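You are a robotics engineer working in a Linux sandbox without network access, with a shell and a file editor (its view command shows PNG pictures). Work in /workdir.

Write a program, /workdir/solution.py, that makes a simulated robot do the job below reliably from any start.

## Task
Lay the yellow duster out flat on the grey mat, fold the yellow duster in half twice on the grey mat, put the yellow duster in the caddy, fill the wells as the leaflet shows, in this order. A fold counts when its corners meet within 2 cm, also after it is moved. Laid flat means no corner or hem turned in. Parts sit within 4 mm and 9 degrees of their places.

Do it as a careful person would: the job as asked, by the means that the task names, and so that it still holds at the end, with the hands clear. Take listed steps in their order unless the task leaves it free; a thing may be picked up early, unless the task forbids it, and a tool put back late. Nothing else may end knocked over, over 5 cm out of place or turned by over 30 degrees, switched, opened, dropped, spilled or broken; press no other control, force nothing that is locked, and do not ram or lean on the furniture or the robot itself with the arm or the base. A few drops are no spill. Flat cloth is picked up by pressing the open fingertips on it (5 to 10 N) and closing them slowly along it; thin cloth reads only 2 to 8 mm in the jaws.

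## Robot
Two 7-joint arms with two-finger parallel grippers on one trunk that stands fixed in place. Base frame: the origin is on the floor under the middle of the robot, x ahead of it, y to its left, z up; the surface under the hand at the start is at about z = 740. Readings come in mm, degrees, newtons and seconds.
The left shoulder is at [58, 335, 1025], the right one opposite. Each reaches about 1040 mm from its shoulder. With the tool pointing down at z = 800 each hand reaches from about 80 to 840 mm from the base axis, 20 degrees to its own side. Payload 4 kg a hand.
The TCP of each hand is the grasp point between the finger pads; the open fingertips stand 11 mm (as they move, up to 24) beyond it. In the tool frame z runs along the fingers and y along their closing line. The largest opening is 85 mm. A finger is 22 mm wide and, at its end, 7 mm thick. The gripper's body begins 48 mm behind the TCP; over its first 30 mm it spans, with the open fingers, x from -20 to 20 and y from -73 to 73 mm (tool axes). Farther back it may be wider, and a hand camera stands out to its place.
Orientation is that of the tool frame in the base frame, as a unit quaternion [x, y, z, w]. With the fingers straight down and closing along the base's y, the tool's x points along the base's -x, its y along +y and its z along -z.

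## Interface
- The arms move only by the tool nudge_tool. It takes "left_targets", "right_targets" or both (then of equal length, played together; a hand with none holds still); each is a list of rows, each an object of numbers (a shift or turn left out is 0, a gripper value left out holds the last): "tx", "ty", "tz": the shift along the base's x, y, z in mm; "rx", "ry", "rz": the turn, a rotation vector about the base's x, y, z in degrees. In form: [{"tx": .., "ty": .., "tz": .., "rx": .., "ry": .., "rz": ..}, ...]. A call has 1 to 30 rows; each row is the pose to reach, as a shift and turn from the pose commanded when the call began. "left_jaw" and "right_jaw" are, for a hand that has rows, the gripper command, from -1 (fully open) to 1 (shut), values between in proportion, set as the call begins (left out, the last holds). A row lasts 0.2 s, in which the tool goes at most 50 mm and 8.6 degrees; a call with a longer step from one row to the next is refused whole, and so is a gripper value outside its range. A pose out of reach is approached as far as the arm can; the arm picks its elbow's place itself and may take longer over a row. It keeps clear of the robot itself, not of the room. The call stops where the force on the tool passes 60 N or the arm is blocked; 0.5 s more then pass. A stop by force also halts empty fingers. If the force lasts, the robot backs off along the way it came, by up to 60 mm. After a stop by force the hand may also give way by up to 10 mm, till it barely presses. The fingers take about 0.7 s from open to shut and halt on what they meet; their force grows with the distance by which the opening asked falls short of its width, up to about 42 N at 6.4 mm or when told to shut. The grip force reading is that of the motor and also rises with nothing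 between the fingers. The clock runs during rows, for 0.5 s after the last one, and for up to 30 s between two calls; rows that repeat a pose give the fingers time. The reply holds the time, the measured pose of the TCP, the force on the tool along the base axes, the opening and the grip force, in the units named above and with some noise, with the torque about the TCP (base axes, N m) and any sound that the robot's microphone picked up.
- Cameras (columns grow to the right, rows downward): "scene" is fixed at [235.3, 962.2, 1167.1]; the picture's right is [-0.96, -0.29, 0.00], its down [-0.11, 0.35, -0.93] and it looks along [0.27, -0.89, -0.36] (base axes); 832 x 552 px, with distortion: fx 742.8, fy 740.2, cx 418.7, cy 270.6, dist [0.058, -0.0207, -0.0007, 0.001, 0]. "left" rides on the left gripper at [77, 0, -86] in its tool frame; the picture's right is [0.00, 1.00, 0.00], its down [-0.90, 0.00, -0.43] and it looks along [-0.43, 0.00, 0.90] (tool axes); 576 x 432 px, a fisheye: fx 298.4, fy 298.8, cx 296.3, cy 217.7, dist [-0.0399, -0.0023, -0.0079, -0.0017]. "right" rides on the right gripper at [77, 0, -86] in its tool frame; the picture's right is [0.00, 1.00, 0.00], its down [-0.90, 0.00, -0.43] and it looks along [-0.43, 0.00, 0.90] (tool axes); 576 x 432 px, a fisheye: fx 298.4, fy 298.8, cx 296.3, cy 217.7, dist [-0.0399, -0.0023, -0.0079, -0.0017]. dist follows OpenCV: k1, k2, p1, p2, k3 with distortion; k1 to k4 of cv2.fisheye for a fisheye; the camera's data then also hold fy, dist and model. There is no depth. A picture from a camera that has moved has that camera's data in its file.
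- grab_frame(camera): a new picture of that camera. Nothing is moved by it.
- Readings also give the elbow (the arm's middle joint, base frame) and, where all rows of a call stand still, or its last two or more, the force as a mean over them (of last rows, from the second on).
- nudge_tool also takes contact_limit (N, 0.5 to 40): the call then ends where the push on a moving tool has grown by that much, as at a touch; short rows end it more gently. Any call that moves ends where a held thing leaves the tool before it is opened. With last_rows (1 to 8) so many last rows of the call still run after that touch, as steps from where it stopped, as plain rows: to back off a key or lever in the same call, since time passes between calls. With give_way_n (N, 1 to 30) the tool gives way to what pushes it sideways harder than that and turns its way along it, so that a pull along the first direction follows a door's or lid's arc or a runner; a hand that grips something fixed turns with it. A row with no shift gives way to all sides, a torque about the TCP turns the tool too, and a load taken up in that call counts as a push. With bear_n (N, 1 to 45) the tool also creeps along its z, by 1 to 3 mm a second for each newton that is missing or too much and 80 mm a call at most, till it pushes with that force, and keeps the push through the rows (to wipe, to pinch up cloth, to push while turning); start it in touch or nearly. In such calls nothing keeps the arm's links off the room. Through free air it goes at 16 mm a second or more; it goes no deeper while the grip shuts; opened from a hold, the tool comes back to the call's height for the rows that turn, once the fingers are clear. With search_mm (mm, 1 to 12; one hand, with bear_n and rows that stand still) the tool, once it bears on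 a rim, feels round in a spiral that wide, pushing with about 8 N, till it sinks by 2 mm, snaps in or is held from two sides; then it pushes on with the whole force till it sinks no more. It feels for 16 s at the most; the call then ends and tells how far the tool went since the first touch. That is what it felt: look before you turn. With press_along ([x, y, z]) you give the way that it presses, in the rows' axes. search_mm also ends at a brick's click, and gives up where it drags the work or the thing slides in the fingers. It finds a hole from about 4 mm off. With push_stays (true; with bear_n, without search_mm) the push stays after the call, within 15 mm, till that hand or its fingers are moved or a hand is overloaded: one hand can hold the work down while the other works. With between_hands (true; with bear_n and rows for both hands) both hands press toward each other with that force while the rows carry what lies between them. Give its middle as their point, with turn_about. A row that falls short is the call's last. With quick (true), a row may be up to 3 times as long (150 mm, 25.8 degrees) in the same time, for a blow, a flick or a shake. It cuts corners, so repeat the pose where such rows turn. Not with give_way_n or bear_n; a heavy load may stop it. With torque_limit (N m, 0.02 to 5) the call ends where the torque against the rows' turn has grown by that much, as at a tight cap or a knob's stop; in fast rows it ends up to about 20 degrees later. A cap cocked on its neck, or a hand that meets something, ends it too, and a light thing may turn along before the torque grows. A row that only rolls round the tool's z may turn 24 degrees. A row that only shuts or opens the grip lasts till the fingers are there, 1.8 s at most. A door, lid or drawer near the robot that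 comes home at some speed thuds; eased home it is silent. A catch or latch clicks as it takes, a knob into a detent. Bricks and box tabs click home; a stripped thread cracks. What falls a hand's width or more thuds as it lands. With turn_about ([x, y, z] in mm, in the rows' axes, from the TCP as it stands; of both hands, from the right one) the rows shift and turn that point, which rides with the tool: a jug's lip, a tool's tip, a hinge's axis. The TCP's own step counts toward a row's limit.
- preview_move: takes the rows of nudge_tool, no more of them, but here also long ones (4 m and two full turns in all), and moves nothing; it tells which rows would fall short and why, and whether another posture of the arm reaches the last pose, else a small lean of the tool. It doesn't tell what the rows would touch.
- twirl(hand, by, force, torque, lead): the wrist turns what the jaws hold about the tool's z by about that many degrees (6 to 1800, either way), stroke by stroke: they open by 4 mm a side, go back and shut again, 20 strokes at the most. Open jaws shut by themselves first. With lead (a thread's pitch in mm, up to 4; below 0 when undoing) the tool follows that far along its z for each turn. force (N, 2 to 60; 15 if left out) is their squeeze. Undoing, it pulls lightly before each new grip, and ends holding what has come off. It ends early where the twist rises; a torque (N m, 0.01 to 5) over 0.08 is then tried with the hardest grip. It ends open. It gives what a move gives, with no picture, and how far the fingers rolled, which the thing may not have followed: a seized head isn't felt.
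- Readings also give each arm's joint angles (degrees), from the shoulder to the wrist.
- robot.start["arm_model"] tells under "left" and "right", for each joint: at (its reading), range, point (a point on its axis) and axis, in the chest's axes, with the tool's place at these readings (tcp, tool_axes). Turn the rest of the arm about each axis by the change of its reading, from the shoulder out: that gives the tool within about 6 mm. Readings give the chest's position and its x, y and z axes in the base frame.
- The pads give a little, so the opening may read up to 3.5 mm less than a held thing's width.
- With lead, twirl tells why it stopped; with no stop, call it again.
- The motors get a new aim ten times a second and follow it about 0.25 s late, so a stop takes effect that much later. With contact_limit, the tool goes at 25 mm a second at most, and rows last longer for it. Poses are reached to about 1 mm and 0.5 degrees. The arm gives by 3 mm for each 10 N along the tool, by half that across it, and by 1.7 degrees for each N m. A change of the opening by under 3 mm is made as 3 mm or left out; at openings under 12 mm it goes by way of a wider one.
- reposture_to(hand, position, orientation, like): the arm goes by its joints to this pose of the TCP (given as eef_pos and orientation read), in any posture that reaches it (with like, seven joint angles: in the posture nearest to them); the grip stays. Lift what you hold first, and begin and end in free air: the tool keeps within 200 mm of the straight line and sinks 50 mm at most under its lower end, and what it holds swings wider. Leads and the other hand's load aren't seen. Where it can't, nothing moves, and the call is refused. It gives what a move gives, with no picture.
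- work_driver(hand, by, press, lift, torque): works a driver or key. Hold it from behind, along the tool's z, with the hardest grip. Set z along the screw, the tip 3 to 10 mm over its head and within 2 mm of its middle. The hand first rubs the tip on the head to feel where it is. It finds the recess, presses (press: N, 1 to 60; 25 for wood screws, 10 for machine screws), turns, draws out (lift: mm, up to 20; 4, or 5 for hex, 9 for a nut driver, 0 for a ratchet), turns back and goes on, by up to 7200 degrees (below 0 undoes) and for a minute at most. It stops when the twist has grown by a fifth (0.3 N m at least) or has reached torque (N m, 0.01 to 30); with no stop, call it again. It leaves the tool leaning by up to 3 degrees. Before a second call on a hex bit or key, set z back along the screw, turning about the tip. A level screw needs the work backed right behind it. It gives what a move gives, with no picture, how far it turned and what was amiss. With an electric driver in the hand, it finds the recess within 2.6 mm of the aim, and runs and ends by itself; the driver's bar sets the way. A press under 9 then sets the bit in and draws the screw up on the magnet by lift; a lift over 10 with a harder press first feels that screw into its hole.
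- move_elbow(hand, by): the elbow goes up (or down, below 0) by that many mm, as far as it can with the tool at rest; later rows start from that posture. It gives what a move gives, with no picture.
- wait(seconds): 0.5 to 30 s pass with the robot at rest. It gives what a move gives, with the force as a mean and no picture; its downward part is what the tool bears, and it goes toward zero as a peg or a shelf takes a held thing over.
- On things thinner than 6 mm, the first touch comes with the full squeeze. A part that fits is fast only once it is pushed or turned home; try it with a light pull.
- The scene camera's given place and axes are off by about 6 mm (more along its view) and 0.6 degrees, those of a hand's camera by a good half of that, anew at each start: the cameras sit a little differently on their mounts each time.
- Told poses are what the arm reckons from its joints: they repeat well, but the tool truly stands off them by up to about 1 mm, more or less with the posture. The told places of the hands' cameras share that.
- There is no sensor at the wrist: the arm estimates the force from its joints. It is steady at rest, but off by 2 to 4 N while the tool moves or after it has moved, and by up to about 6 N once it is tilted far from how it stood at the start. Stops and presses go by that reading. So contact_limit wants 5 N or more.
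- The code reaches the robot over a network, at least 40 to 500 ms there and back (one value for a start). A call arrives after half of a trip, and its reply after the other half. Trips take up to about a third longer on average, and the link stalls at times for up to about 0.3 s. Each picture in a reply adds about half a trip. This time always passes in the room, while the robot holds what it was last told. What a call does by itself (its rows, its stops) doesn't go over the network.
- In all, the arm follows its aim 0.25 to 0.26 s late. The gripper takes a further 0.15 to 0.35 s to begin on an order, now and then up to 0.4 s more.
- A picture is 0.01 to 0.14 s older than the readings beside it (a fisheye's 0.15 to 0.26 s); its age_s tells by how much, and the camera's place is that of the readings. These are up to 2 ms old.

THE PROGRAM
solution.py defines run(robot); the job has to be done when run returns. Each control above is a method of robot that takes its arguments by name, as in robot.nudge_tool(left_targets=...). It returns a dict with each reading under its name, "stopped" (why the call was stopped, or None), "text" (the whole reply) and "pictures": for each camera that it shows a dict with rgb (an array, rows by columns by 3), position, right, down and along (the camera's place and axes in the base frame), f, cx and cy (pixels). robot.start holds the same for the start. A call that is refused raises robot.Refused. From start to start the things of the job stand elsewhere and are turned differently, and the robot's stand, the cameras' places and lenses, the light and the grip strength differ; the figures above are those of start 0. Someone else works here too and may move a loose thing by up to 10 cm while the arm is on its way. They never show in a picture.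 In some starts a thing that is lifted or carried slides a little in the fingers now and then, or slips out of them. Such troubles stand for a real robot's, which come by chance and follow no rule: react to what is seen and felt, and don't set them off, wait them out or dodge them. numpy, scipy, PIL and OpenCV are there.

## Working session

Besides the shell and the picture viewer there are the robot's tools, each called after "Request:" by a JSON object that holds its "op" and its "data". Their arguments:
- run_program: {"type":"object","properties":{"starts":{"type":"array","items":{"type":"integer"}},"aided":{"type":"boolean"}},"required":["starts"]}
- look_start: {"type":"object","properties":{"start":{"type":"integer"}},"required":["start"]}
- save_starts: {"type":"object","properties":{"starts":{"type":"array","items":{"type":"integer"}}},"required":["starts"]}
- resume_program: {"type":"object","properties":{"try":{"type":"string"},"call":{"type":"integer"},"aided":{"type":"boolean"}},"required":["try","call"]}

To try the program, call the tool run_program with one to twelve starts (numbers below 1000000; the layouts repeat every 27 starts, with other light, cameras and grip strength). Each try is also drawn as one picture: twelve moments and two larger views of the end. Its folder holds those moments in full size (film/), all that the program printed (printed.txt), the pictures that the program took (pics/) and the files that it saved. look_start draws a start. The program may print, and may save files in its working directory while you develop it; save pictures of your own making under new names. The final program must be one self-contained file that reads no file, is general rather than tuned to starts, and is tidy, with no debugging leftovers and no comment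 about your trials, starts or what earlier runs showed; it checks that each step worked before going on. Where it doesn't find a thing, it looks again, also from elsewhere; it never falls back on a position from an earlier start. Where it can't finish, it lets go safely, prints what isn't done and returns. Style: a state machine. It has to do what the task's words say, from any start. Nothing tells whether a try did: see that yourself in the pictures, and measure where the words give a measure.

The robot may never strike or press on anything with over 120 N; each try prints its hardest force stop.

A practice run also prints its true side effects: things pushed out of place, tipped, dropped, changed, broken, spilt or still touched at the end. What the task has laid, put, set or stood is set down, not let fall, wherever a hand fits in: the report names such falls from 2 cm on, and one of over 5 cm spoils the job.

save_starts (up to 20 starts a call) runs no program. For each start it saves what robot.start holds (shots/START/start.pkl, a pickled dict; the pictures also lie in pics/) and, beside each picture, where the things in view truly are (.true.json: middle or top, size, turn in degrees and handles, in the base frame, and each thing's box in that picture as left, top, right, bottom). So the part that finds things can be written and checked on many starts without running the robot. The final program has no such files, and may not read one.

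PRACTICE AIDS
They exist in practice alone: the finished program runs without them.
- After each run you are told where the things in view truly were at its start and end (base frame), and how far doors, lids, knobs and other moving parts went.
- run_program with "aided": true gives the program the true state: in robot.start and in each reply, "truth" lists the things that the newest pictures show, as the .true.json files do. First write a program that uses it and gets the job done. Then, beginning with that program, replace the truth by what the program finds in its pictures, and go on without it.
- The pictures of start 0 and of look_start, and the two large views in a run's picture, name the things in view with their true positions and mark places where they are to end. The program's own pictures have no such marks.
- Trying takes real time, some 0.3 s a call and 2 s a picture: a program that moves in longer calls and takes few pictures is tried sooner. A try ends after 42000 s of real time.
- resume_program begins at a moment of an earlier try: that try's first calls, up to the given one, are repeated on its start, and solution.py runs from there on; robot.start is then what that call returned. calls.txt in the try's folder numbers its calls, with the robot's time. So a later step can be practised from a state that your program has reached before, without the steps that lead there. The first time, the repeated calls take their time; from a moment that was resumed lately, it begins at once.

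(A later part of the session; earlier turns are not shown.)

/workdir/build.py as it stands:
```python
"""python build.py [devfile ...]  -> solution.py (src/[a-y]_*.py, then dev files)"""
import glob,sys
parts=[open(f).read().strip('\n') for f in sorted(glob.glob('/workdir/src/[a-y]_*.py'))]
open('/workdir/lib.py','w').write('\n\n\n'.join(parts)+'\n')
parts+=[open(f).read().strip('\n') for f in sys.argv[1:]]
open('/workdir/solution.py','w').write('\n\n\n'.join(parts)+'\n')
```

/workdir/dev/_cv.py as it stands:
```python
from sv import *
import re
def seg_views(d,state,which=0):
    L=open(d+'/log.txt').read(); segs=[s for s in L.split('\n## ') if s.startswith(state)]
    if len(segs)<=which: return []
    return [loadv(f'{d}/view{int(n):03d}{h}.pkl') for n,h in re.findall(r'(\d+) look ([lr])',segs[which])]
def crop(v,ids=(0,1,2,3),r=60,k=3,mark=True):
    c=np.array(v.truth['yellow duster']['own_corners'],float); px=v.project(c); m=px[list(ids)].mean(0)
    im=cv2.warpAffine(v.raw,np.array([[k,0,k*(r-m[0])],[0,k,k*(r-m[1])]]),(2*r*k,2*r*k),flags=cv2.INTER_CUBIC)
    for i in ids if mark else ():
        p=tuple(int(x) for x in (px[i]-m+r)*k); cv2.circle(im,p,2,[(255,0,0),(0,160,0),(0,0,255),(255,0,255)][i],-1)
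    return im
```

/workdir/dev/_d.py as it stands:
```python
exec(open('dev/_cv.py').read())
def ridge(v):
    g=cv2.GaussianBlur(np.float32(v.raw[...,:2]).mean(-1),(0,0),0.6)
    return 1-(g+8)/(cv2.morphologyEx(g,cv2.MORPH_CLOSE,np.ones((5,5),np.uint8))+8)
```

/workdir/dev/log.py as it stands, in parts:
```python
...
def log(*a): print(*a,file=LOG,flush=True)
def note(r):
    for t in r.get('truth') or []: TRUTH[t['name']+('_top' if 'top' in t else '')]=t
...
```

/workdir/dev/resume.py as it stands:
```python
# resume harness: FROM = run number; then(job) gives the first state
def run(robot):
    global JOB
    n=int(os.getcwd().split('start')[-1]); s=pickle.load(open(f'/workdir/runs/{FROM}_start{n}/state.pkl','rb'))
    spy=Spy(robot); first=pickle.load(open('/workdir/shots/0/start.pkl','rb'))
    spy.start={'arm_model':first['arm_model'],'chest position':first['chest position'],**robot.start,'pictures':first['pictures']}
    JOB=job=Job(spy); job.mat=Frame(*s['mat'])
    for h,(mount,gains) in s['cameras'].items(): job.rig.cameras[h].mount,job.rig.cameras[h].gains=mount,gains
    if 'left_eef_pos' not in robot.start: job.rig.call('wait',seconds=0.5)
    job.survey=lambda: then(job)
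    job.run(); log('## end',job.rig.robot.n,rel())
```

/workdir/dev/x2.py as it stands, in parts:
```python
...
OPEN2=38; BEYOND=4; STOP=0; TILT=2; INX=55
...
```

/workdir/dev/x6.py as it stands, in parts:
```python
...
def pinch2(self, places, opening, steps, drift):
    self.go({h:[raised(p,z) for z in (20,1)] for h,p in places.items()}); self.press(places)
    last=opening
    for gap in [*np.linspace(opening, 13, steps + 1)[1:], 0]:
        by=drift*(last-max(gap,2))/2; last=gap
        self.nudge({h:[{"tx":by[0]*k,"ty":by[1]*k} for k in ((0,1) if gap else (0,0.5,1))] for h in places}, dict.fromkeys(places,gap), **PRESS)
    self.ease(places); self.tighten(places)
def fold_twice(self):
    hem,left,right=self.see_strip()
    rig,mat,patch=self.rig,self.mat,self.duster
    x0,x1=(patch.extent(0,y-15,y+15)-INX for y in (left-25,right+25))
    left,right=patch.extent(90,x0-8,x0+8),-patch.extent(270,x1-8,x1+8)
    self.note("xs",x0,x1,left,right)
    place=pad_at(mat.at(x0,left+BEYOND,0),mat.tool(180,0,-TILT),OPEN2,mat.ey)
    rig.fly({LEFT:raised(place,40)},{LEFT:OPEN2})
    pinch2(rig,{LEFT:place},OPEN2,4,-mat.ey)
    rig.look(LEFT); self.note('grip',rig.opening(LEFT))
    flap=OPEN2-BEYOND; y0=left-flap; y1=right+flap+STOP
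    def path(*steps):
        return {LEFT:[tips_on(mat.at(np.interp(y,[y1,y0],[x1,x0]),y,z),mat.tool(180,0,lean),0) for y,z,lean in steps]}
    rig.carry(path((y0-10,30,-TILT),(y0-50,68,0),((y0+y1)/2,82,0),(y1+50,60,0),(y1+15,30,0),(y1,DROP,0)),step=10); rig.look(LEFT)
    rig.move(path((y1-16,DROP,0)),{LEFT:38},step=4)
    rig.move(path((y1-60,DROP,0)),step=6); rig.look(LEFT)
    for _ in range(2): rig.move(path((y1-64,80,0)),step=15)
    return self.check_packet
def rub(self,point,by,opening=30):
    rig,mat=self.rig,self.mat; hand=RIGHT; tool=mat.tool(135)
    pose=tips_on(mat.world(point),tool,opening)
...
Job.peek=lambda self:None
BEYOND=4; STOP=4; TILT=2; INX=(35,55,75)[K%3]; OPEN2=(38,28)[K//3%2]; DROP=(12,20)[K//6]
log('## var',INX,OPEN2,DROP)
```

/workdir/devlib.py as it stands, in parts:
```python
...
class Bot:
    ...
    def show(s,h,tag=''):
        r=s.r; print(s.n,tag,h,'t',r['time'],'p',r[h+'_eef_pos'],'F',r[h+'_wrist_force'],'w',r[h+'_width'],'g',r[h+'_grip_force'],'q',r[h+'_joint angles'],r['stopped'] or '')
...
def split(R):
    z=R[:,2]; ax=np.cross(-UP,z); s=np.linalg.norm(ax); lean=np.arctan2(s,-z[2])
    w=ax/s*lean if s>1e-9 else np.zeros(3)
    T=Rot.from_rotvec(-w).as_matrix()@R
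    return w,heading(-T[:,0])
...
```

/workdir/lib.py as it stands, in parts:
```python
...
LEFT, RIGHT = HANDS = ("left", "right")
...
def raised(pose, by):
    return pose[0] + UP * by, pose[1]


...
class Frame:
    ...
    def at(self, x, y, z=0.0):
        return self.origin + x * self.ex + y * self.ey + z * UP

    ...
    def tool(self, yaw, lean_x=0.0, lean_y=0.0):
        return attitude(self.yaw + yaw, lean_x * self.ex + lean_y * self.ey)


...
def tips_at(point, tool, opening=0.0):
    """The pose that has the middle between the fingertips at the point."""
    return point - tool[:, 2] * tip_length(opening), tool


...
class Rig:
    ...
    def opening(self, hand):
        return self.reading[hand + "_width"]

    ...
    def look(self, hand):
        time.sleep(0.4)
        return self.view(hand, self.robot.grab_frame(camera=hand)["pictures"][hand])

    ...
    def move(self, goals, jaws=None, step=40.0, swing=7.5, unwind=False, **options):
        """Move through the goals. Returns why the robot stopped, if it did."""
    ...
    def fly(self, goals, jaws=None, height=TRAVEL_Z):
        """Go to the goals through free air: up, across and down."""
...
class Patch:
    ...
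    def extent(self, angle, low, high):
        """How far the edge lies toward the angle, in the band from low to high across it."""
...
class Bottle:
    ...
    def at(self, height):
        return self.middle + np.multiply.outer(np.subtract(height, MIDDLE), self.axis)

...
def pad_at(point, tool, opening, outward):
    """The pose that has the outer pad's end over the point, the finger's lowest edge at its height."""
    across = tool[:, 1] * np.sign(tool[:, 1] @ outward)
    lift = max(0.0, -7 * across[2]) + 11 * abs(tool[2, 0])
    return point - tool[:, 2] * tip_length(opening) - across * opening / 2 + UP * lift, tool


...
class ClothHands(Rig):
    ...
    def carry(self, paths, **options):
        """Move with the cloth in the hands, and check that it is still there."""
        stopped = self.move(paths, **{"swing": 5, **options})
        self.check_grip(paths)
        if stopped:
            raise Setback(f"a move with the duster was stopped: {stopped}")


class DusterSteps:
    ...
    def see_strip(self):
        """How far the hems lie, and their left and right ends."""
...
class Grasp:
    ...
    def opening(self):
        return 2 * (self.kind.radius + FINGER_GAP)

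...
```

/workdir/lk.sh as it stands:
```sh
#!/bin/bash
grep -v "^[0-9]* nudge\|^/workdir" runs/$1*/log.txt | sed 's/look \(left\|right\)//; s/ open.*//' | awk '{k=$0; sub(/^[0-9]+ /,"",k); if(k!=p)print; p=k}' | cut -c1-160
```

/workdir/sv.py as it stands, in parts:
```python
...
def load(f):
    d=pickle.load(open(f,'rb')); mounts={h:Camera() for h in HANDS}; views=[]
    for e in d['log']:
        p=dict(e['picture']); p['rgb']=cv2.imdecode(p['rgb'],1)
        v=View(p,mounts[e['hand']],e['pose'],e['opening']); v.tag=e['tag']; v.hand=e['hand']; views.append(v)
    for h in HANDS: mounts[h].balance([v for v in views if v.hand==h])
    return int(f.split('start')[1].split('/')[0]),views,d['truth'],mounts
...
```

```bash
cd /workdir && for s in 378 384; do tail -5 runs/097_start$s/log.txt | cut -c1-150; done; for s in 377 383; do sed -n '/## fold_twice/,/## stow/p' runs/097_start$s/log.txt | grep "look\|#>" | sed 's/look \(left\|right\)//; s/ open.*//' | awk '{k=$0; sub(/^[0-9]+ /,"",k); if(k!=p)print; p=k}' | cut -c1-130; done; python - <<'E'
exec(open('dev/_d.py').read())
ims=[]
for s in (377,383,376,382):
    d=f'runs/097_start{s}'; a=seg_views(d,'fold_twice')[-3:]; b=seg_views(d,'check_packet'); r=[v for v in b if v.hand=='right']
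    ims+=[v.raw[:340,60:520] for v in (a[0],a[1],r[0],r[-1])]
show(ims,4,0.75)
E
```

```text
#> grip 1.5
146 nudge t266 l p[504, -249, 814] F[0, 1, 0] w1.5 g40 q[53, 81, 18, 2, -17, 97, -51]  
147 nudge t267 l p[504, -254, 808] F[1, 0, 0] w1.5 g40 q[53, 82, 20, 2, -19, 96, -51]  
!! fold_twice a move with the duster was stopped: out of reach
## end 147 [[7, -156, 1], [-23, -85, 60], [20, 97, 13], [2, -146, 1]] top 60 open 0.38
#> grip 7.0
126 nudge t293 l p[511, -248, 802] F[-1, 1, 1] w2.6 g7 q[52, 82, 26, 2, -27, 96, -55]  
127 nudge t294 l p[511, -248, 801] F[-1, 1, 0] w2.6 g7 q[52, 82, 27, 2, -27, 96, -55]  
!! fold_twice a move with the duster was stopped: out of reach
## end 127 [[9, -149, 2], [-6, -96, 53], [-17, -80, 38], [2, -143, 1]] top 53 open 0.27
120  [[-2, -153, 1], [1, 146, 4], [1, 151, 1], [-2, -147, 1]] top 13
#> xs -71.5 -75.5 151.5 -143.5
135  [[6, -148, 2], [-13, 147, 2], [-14, 150, 1], [-2, -148, 1]] top 23
#> grip 3.5
138  [[6, -150, 2], [-13, -80, 27], [-20, -73, 23], [-2, -148, 1]] top 41
141  [[6, -150, 2], [-3, -148, 4], [-6, -145, 14], [-2, -148, 1]] top 21
149  [[6, -150, 2], [-3, -148, 4], [-11, -147, 17], [-2, -148, 1]] top 20
#> packet [155. 151.] -1
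152  [[6, -150, 2], [-3, -148, 4], [-11, -147, 17], [-2, -148, 1]] top 20
#> tug [10. -5.  0.]
160  [[7, -151, 2], [2, -150, 3], [-1, -147, 13], [-2, -148, 1]] top 22
120  [[3, -151, 2], [-3, 148, 5], [-2, 150, 1], [2, -144, 1]] top 13
#> xs -76.5 -72.5 149.5 -143.50000000000003
135  [[8, -147, 2], [-20, 150, 1], [-15, 151, 1], [2, -145, 1]] top 25
#> grip 3.2
137  [[8, -150, 2], [-23, -63, 19], [-17, -64, 17], [2, -145, 1]] top 42
140  [[8, -151, 2], [1, -153, 4], [-1, -138, 17], [2, -145, 1]] top 17
#> packet [152. 153.] -1
148  [[8, -151, 2], [1, -153, 4], [-1, -138, 17], [2, -145, 1]] top 17
#> tug [ 5. -6.  0.]
156  [[8, -151, 2], [1, -153, 2], [4, -141, 14], [2, -145, 1]] top 17
```

View /workdir/v/a.png

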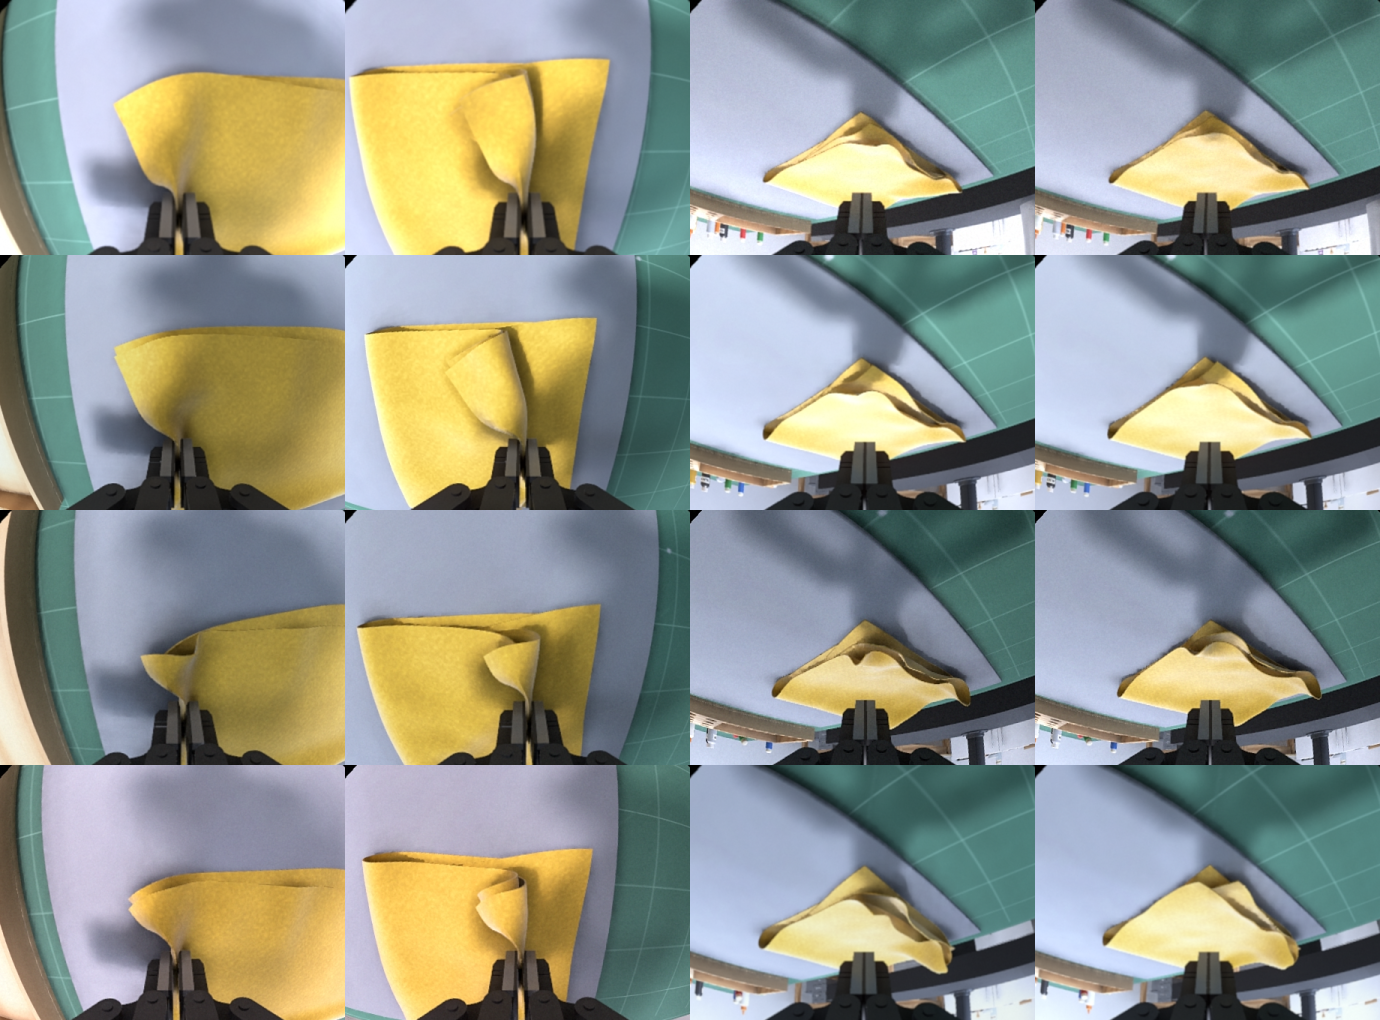

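```bash
cd /workdir && python - <<'E'
s=open('dev/x6.py').read()
a=s.index('def fold_twice'); b=s.index('def rub')
s=s[:a]+'''def fold_twice(self):
    hem,left,right=self.see_strip()
    rig,mat,patch=self.rig,self.mat,self.duster
    x0,x1=(patch.extent(0,y-15,y+15)-INX for y in (left-25,right+25))
    left,right=patch.extent(90,x0-8,x0+8),-patch.extent(270,x1-8,x1+8)
    self.note("xs",x0,x1,left,right)
    place=pad_at(mat.at(x0,left+BEYOND,0),mat.tool(180,0,-TILT),OPEN2,mat.ey)
    rig.fly({LEFT:(mat.at(-60,430,260),mat.tool(130))})
    rig.fly({RIGHT:raised(place,40)},{RIGHT:OPEN2})
    pinch2(rig,{RIGHT:place},OPEN2,4,-mat.ey)
    rig.look(RIGHT); self.note('grip',rig.opening(RIGHT))
    flap=OPEN2-BEYOND; y0=left-flap; y1=right+flap+STOP
    def path(*steps):
        return {RIGHT:[tips_at(mat.at(np.interp(y,[y1,y0],[x1,x0]),y,z),mat.tool(180,0,lean),0) for y,z,lean in steps]}
    rig.carry(path((y0-10,30,0),(y0-50,68,LEAN*.3),((y0+y1)/2,82,LEAN*.7),(y1+50,60,LEAN),(y1+15,35,LEAN),(y1,DROP,LEAN)),step=10); rig.look(RIGHT)
    rig.move(path((y1-4,DROP,LEAN)),{RIGHT:OPEN3},step=4); rig.look(RIGHT)
    rig.move(path((y1-60,DROP,LEAN)),step=6); rig.look(RIGHT)
    for _ in range(2): rig.move(path((y1-70,80,LEAN)),step=15)
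    return self.check_packet
'''+s[b:s.index('BEYOND=4')]+'''BEYOND=4; STOP=0; TILT=2; INX=75; OPEN2=38; DROP=18; LEAN=45; OPEN3=20
log('## var',INX,OPEN2,DROP)
'''
open('dev/x6.py','w').write(s)
E
python build.py dev/log.py dev/x6.py dev/resume.py dev/t2.py; grep -n "fold_twice" runs/097_start383/log.txt runs/097_start377/log.txt | cut -c1-80; sed -n 118,123p runs/097_start383/calls.txt | cut -c1-100; cat > dev/t2.py <<'E'
FROM='097'
def then(job):
    job.smoothings=1
    job.stow=lambda: None
    return job.fold_twice
E
python build.py dev/log.py dev/x6.py dev/resume.py dev/t2.py
```

```text
runs/097_start383/log.txt:139:## fold_twice 117 [[3, -151, 2], [-3, 148, 5], [-2
runs/097_start377/log.txt:139:## fold_twice 117 [[-2, -153, 1], [1, 146, 4], [1,
118 233.5 s nudge_tool
119 238.4 s nudge_tool
120 238.9 s grab_frame
121 240.5 s nudge_tool
122 241.1 s grab_frame
123 242.9 s nudge_tool
```

Request:
{"op": "resume_program", "data": {"try": "097_start383", "call": 117, "aided": true}}

```text
start 383: the program ran to its end; ended at 275 s after 22 calls; force stops 0; side effects: sk cloth is still touched; picture: runs/098_start383/film.png
truly, at the start (base frame, mm): yellow duster middle [663.0, -317.0, 741.0], its own corners [[849.0, -437.0, 741.0], [784.0, -142.0, 742.0], [486.0, -201.0, 741.0], [551.0, -496.0, 737.0]], 100% lying open; grey mat top [533.0, -8.0, 744.0], turned -90.0 degrees; caddy top [499.0, 313.0, 746.0], turned -87.0 degrees; caddy middle [548.0, 316.0, 755.0], turned -87.0 degrees; silver paint bottle middle [499.0, 631.0, 755.0], turned -2.0 degrees; gold paint bottle middle [613.0, 535.0, 783.0], turned -123.0 degrees; black paint bottle middle [568.0, 466.0, 783.0], turned 18.0 degrees; white glue bottle middle [656.0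, 466.0, 792.0], turned 77.0 degrees; red paint dauber middle [564.0, 521.0, 776.0], turned 51.0 degrees; blue paint dauber middle [422.0, 580.0, 776.0], turned 170.0 degrees; green paint dauber middle [491.0, 473.0, 776.0], turned 153.0 degrees; orange paint dauber middle [350.0, 482.0, 751.0], turned -84.0 degrees; bottle board middle [530.0, 520.0, 743.0], turned -90.0 degrees; grey mat middle [533.0, -8.0, 742.0], turned -90.0 degrees; caddy leaflet middle [830.0, 340.0, 873.0], turned -90.0 degrees
truly, at the end (base frame, mm): yellow duster middle [461.0, -49.0, 764.0], its own corners [[542.0, -155.0, 746.0], [508.0, -11.0, 820.0], [511.0, -9.0, 812.0], [535.0, -153.0, 745.0]], 31% lying open; grey mat top [533.0, -8.0, 744.0], turned -90.0 degrees; caddy top [499.0, 313.0, 746.0], turned -87.0 degrees; caddy middle [548.0, 316.0, 755.0], turned -87.0 degrees; silver paint bottle middle [499.0, 631.0, 755.0], turned -2.0 degrees; gold paint bottle middle [613.0, 535.0, 783.0], turned -123.0 degrees; black paint bottle middle [568.0, 466.0, 783.0], turned 18.0 degrees; white glue bottle middle [656.0, 466.0, 792.0], turned 77.0 degrees; red paint dauber middle [564.0, 521.0, 776.0], turned 51.0 degrees; blue paint dauber middle [422.0, 580.0, 776.0], turned 170.0 degrees; green paint dauber middle [491.0, 473.0, 776.0], turned 153.0 degrees; orange paint dauber middle [350.0, 482.0, 751.0], turned -84.0 degrees; grey mat middle [533.0, -8.0, 742.0], turned -90.0 degrees; bottle board middle [530.0, 520.0, 743.0], turned -90.0 degrees; caddy leaflet middle [830.0, 340.0, 873.0], turned -90.0 degrees
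fold_twice: a move with the duster was stopped: stopped in row 25 (right hand): the arm was blocked (upper arm on something outside); the commanded pose is now the measured one
```

```bash
cd /workdir; ./lk.sh 098; cat > dev/_p.py <<'E'
exec(open('dev/_d.py').read())
import sys
ims=[]
for d in sorted(sum([glob.glob('runs/'+a+'*') for a in sys.argv[1:]],[])):
    a=[v for v in seg_views(d,'fold_twice') if v.hand=='right']; b=seg_views(d,'check_packet'); r=[v for v in b if v.hand=='right']
    ims+=[v.raw[:340,60:520] for v in a[1:4]+r[:1]]
show(ims,4,0.72)
E
python dev/_p.py 098 2>&1 | tail -1 || true; PYTHONPATH=. python dev/_p.py 098
```

```text
## var 75 38 18
## fold_twice 0 [[3, -151, 2], [-3, 148, 5], [-2, 150, 1], [2, -144, 1]] top 13
3  [[3, -151, 2], [-3, 148, 5], [-2, 150, 1], [2, -144, 1]] top 13
#> xs -77.0 -72.5 149.5 -144.5
21  [[8, -146, 2], [-21, 150, 1], [-14, 151, 1], [2, -145, 1]] top 24
#> grip 2.9
!! fold_twice a move with the duster was stopped: stopped in row 25 (right hand): the arm was blocked (upper arm on something outside); the commanded pose is no
## end 22 [[9, -147, 2], [-21, -8, 67], [-16, -9, 61], [2, -145, 1]] top 88
ValueError: max() iterable argument is emptyTraceback (most recent call last):
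  File "/workdir/dev/_p.py", line 1, in <module>
    exec(open('dev/_d.py').read())
    ~~~~^^^^^^^^^^^^^^^^^^^^^^^^^^
  File "<string>", line 1, in <module>
  File "<string>", line 1, in <module>
  File "/workdir/sv.py", line 1, in <module>
    import glob,pickle,cv2,numpy as np
ModuleNotFoundError: No module named 'cv2'
```

View /workdir/v/a.png

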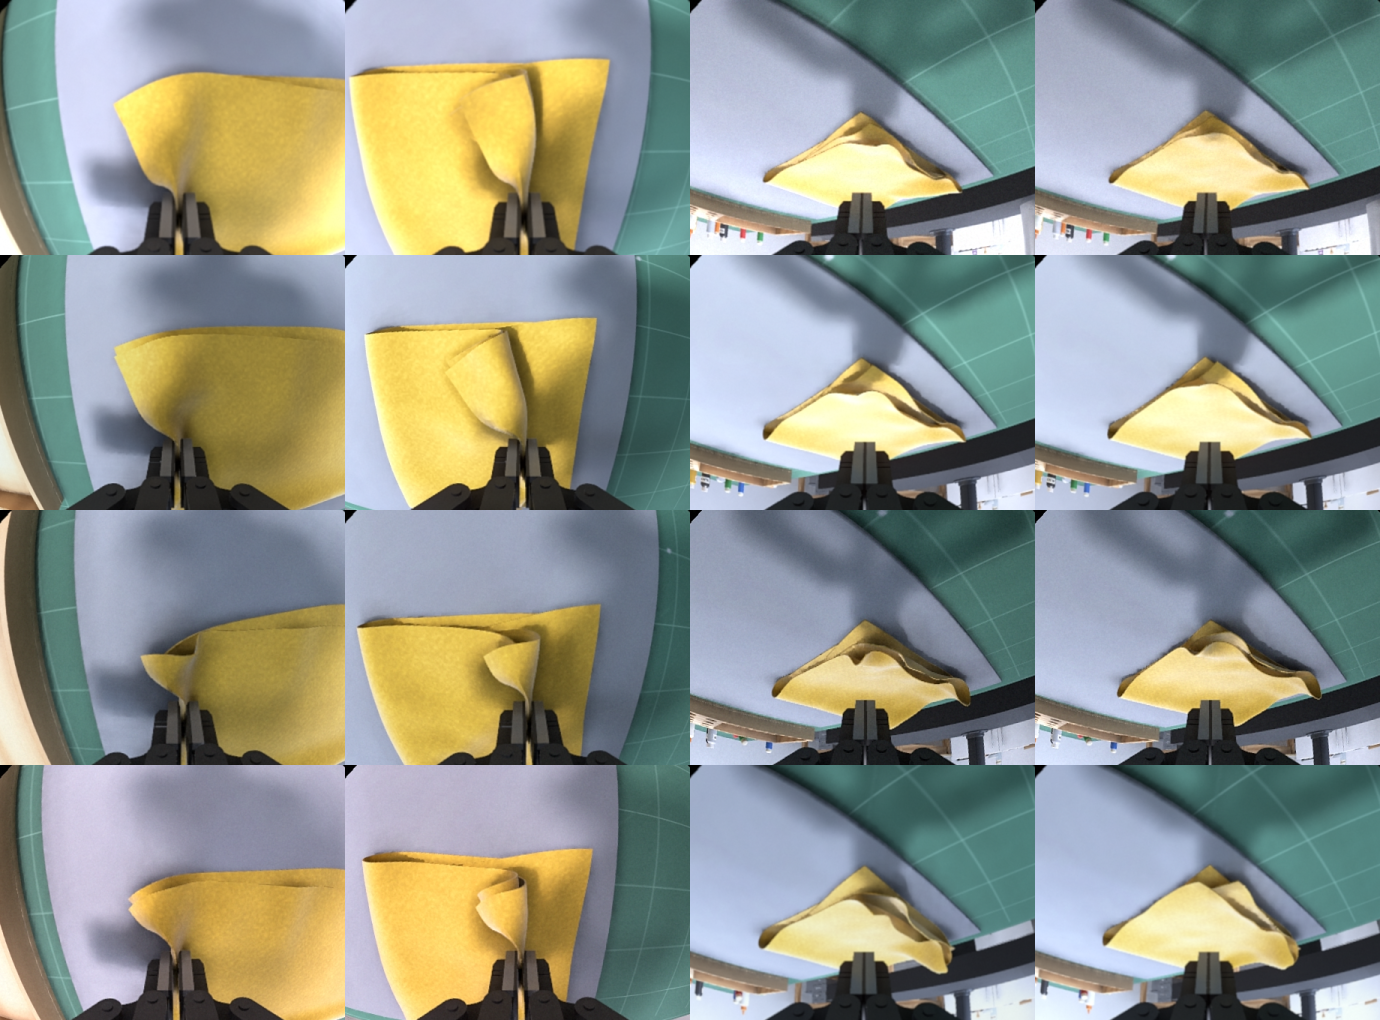

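```bash
cd /workdir && grep " nudge\| repo" runs/098*/log.txt | cut -c1-150 | tail -19 | awk 'NR<8||NR>15'; grep " nudge\| repo" runs/097_start383/log.txt | grep " r p" | sed 's/l p[^q]*q[^]]*]//' | cut -c1-110 | tail -22 | head -14; python - <<'E'
import cv2,glob
f=sorted(glob.glob('runs/098*/film/*'))[-1]; print(f); im=cv2.imread(f); cv2.imwrite('v/a.png',cv2.resize(im,None,fx=.7,fy=.7))
E
```

```text
1 nudge t234 r p[453, -298, 985] F[0, 1, 0] w0.0 g31 q[3, 15, -1, 100, 0, 64, 45]  
2 nudge t238 l p[458, -11, 1026] F[1, -1, 0] w4.0 g0 q[33, 31, -14, 69, 7, 81, 44]  
4 nudge t241 l p[458, -65, 1025] F[-1, -2, -1] w4.0 g0 q[38, 37, -14, 59, 8, 85, 40]  
6 nudge t243 l p[458, 55, 1025] F[1, 0, 1] w4.0 g0 q[26, 26, -13, 78, 5, 77, 51]  
8 nudge t246 l p[472, 422, 1004] F[0, -2, 0] w4.0 g0 q[-10, 18, 4, 93, -1, 70, 64]  
9 nudge t250 r p[456, 126, 807] F[0, 2, 2] w38.0 g0 q[52, 54, 6, 66, -4, 62, -47]  
10 nudge t251 r p[456, 127, 769] F[0, 1, 2] w38.0 g0 q[52, 57, 6, 68, -4, 57, -46]  
19 nudge t268 r p[456, 109, 771] F[0, 1, 1] w5.5 g1 q[51, 55, 6, 71, -4, 55, -45]  
20 nudge t269 r p[456, 109, 771] F[0, 1, 1] w2.9 g39 q[51, 55, 6, 71, -4, 55, -45]  
22 nudge t275 r p[454, -56, 834] F[0, -1, 0] w2.9 g39 q[-19, 49, -43, 114, -29, 20, 19] stopped in row 25 (right hand): the arm was blocked (upper arm
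98 nudge t197  r p[362, -145, 848] F[0, -1, 0] w22.0 g0 q[33, 20, -7, 130, 26, 23, 28]  
99 nudge t199 r p[454, -299, 984] F[0, 2, 3] w22.0 g0 q[2, 16, -2, 100, 0, 64, 46]  
106 nudge t212  r p[538, -161, 809] F[1, 0, 2] w0.0 g31 q[7, 61, 10, 66, -35, 87, -33]  
109 nudge t218  r p[472, -127, 811] F[0, 0, 3] w0.0 g31 q[23, 38, -4, 102, 4, 41, 41]  
110 nudge t219  r p[472, -127, 773] F[2, -2, 3] w0.0 g32 q[23, 42, -4, 103, 4, 35, 40]  
111 nudge t220  r p[472, -128, 770] F[2, -1, 2] w0.0 g32 q[23, 42, -4, 104, 4, 35, 40]  
112 nudge t221  r p[472, -128, 770] F[0, -2, 7] w0.0 g32 q[24, 42, -4, 104, 4, 34, 40]  
113 nudge t223  r p[468, -125, 770] F[3, -2, 8] w0.0 g32 q[24, 42, -4, 104, 4, 34, 40]  
114 nudge t224  r p[466, -124, 818] F[0, 0, 1] w0.0 g31 q[24, 36, -5, 103, 4, 41, 40]  
115 nudge t228  r p[537, -161, 809] F[2, -1, 3] w0.0 g31 q[8, 61, 11, 66, -36, 87, -32]  
118 nudge t234 r p[454, -299, 984] F[0, 2, 1] w0.0 g32 q[3, 16, -1, 100, 0, 64, 45]  
143 nudge t282 r p[453, -299, 984] F[0, 1, 1] w0.0 g31 q[3, 15, -1, 101, 0, 64, 45]  
147 nudge t293 r p[530, -150, 811] F[1, -2, 1] w0.0 g31 q[8, 60, 10, 68, -36, 86, -32]  
149 nudge t296 r p[504, -119, 805] F[-1, 2, 2] w30.0 g0 q[40, 42, 24, 97, -23, 46, -50]  
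runs/098_start383/film/11_275s.png
```

View /workdir/v/a.png

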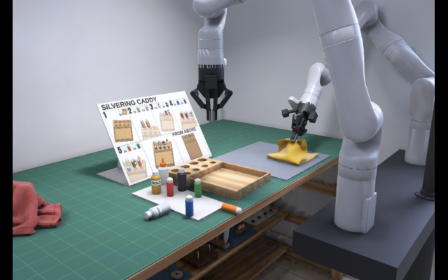

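```bash
cd /workdir && grep -l "on something" runs/*/log.txt | head; grep -h -B1 "on something" runs/*/log.txt | cut -c1-260 | head -12; sed -i 's/LEAN=45/LEAN=40/; s/(y1,DROP,LEAN)),step=10)/(y1,DROP,LEAN)),step=10,swing=2)/' dev/x6.py; python build.py dev/log.py dev/x6.py dev/resume.py dev/t2.py; cat > p.sh <<'E'
#!/bin/bash
rm -f v/a.png; python - "$@" < dev/_p.py
E
chmod +x p.sh
```

```text
runs/077_start135/log.txt
runs/098_start383/log.txt
## lay_flat 65 [[160, -107, 1], [145, 147, 3], [-148, 151, 3], [-142, -143, 1]] top 31 open 0.92
66 nudge t139 r p[460, -457, 997] F[-1, 0, 2] w0.0 g20 q[-64, 40, -82, 95, 43, 81, 25] stopped in row 2 (right hand): the arm was blocked (upper arm on something outside); the commanded pose is now the measured one 
--
## lay_flat 73 [[160, -107, 1], [145, 147, 3], [-148, 151, 3], [-142, -143, 1]] top 31 open 0.92
74 nudge t152 r p[459, -457, 996] F[0, 0, 1] w30.0 g0 q[-64, 40, -81, 95, 42, 81, 26] stopped in row 2 (right hand): the arm was blocked (upper arm on something outside); the commanded pose is now the measured one 
--
## lay_flat 81 [[160, -107, 1], [145, 147, 3], [-148, 151, 3], [-142, -143, 1]] top 31 open 0.92
82 nudge t165 r p[459, -458, 997] F[0, 1, 3] w30.0 g0 q[-64, 40, -82, 95, 42, 81, 26] stopped in row 2 (right hand): the arm was blocked (upper arm on something outside); the commanded pose is now the measured one 
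--
## lay_flat 89 [[160, -107, 1], [145, 147, 3], [-148, 151, 3], [-142, -143, 1]] top 31 open 0.92
90 nudge t178 r p[458, -458, 997] F[-4, 0, 3] w30.0 g0 q[-64, 40, -82, 95, 43, 81, 26] stopped in row 2 (right hand): the arm was blocked (upper arm on something outside); the commanded pose is now the measured one 
--
```

Request:
{"op": "resume_program", "data": {"try": "097_start383", "call": 117, "aided": true}}

```text
start 383: the program ran to its end; ended at 271 s after 20 calls; force stops 0; side effects: sk cloth is still touched; picture: runs/099_start383/film.png
truly, at the start (base frame, mm): yellow duster middle [663.0, -317.0, 741.0], its own corners [[849.0, -437.0, 741.0], [784.0, -142.0, 742.0], [486.0, -201.0, 741.0], [551.0, -496.0, 737.0]], 100% lying open; grey mat top [533.0, -8.0, 744.0], turned -90.0 degrees; caddy top [499.0, 313.0, 746.0], turned -87.0 degrees; caddy middle [548.0, 316.0, 755.0], turned -87.0 degrees; silver paint bottle middle [499.0, 631.0, 755.0], turned -2.0 degrees; gold paint bottle middle [613.0, 535.0, 783.0], turned -123.0 degrees; black paint bottle middle [568.0, 466.0, 783.0], turned 18.0 degrees; white glue bottle middle [656.0, 466.0, 792.0], turned 77.0 degrees; red paint dauber middle [564.0, 521.0, 776.0], turned 51.0 degrees; blue paint dauber middle [422.0, 580.0, 776.0], turned 170.0 degrees; green paint dauber middle [491.0, 473.0, 776.0], turned 153.0 degrees; orange paint dauber middle [350.0, 482.0, 751.0], turned -84.0 degrees; bottle board middle [530.0, 520.0, 743.0], turned -90.0 degrees; grey mat middle [533.0, -8.0, 742.0], turned -90.0 degrees; caddy leaflet middle [830.0, 340.0, 873.0], turned -90.0 degrees
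truly, at the end (base frame, mm): yellow duster middle [464.0, -58.0, 761.0], its own corners [[546.0, -151.0, 745.0], [511.0, -33.0, 815.0], [515.0, -31.0, 805.0], [534.0, -153.0, 745.0]], 29% lying open; grey mat top [533.0, -8.0, 744.0], turned -90.0 degrees; caddy top [499.0, 313.0, 746.0], turned -87.0 degrees; caddy middle [548.0, 316.0, 755.0], turned -87.0 degrees; silver paint bottle middle [499.0, 631.0, 755.0], turned -2.0 degrees; gold paint bottle middle [613.0, 535.0, 783.0], turned -123.0 degrees; black paint bottle middle [568.0, 466.0, 783.0], turned 18.0 degrees; white glue bottle middle [656.0, 466.0, 792.0], turned 77.0 degrees; red paint dauber middle [564.0, 521.0, 776.0], turned 51.0 degrees; blue paint dauber middle [422.0, 580.0, 776.0], turned 170.0 degrees; green paint dauber middle [491.0, 473.0, 776.0], turned 153.0 degrees; orange paint dauber middle [350.0, 482.0, 751.0], turned -84.0 degrees; grey mat middle [533.0, -8.0, 742.0], turned -90.0 degrees; bottle board middle [530.0, 520.0, 743.0], turned -90.0 degrees; caddy leaflet middle [830.0, 340.0, 873.0], turned -90.0 degrees
fold_twice: a move with the duster was stopped: stopped in row 29 (right hand): the arm was blocked (upper arm on something outside); the commanded pose is now the measured one
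```

```bash
cd /workdir; ./lk.sh 099; grep -A9 "#> grip" runs/099*/log.txt | grep nudge | cut -c1-150; ./p.sh 099
```

```text
## var 75 38 18
## fold_twice 0 [[3, -151, 2], [-3, 148, 5], [-2, 150, 1], [2, -144, 1]] top 13
3  [[3, -151, 2], [-3, 148, 5], [-2, 150, 1], [2, -144, 1]] top 13
#> xs -76.5 -72.5 149.5 -144.5
19  [[13, -142, 1], [-22, 151, 2], [-14, 150, 1], [1, -145, 1]] top 21
#> grip 3.2
!! fold_twice a move with the duster was stopped: stopped in row 29 (right hand): the arm was blocked (upper arm on something outside); the commanded pose is no
## end 20 [[13, -143, 1], [-29, -21, 73], [-27, -17, 63], [1, -145, 1]] top 81
20 nudge t271 r p[456, -81, 823] F[-1, -1, 0] w3.2 g38 q[-18, 47, -39, 114, -28, 22, 18] stopped in row 29 (right hand): the arm was blocked (upper arTraceback (most recent call last):
  File "<stdin>", line 7, in <module>
  File "/workdir/sv.py", line 15, in show
    def show(ims,cols,scale=1,labels=None): cv2.imwrite('/workdir/v/a.png',montage([np.clip(i[...,::-1] if i.ndim==3 else i,0,255).astype(np.uint8) for i in ims],cols,scale,labels))
                                                                           ~~~~~~~^^^^^^^^^^^^^^^^^^^^^^^^^^^^^^^^^^^^^^^^^^^^^^^^^^^^^^^^^^^^^^^^^^^^^^^^^^^^^^^^^^^^^^^^^^^^^^^^^^
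  File "/workdir/mont.py", line 4, in montage
    h=max(i.shape[0] for i in ims); w=max(i.shape[1] for i in ims)
ValueError: max() iterable argument is empty
```

View /workdir/v/a.png

```text
The path /workdir/v/a.png does not exist. Please provide a valid path.
```

```bash
cd /workdir && ls runs/097_start383/pics | head -5; python - <<'E'
import cv2,glob,json,numpy as np
from lib import *
ims=[]
for d,el in (('runs/097_start383',[352,-430,1311]),('runs/077_start135',[178,-578,1347])):
    f=glob.glob(d+'/pics/000_scene.png')
    if not f: print('none',d); continue
    im=cv2.imread(f[0]); j=json.load(open(f[0][:-3]+'json')); 
    q=np.array([j['right'],j['down'],j['along']])@(np.array(el)-j['position']); p=(int(j['cx']+j['f']*q[0]/q[2]),int(j['cy']+j['f']*q[1]/q[2])); cv2.circle(im,p,8,(0,0,255),2); ims.append(im)
cv2.imwrite('v/a.png',cv2.resize(np.hstack(ims),None,fx=.8,fy=.8))
E
python - <<'E'
# elbow places of the right arm that were reached without a stop
import glob,re,numpy as np
P=[]
for f in glob.glob('/workdir/runs/0[89]*/log.txt'):
    for l in open(f):
        for m in re.finditer(r' r p[^q]*q\[(-?\d+), (-?\d+), (-?\d+), (-?\d+)',l):
            a,b=np.radians([int(m[1]),int(m[2])]); P.append([58+420*np.sin(b)*np.cos(a),-335+420*np.sin(b)*np.sin(a),1025+420*np.cos(b),int(m[3]),int(m[4]),int(f.split('start')[1][:3].strip('/'))%27])
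P=np.array(P); o=P[P[:,1]<-425]; print(len(P),len(o)); print(np.unique((o[:,:5]/[20,20,20,10,10]).round()*[20,20,20,10,10],axis=0)[::3].astype(int).tolist())
E
```

```text
000_left.json
000_left.png
000_right.json
000_right.png
000_scene.json
none runs/077_start135
6343 20
[[200, -440, 1420, -30, 90], [240, -420, 1400, -30, 80], [320, -440, 1340, -30, 50], [360, -440, 1300, -40, 110]]
```

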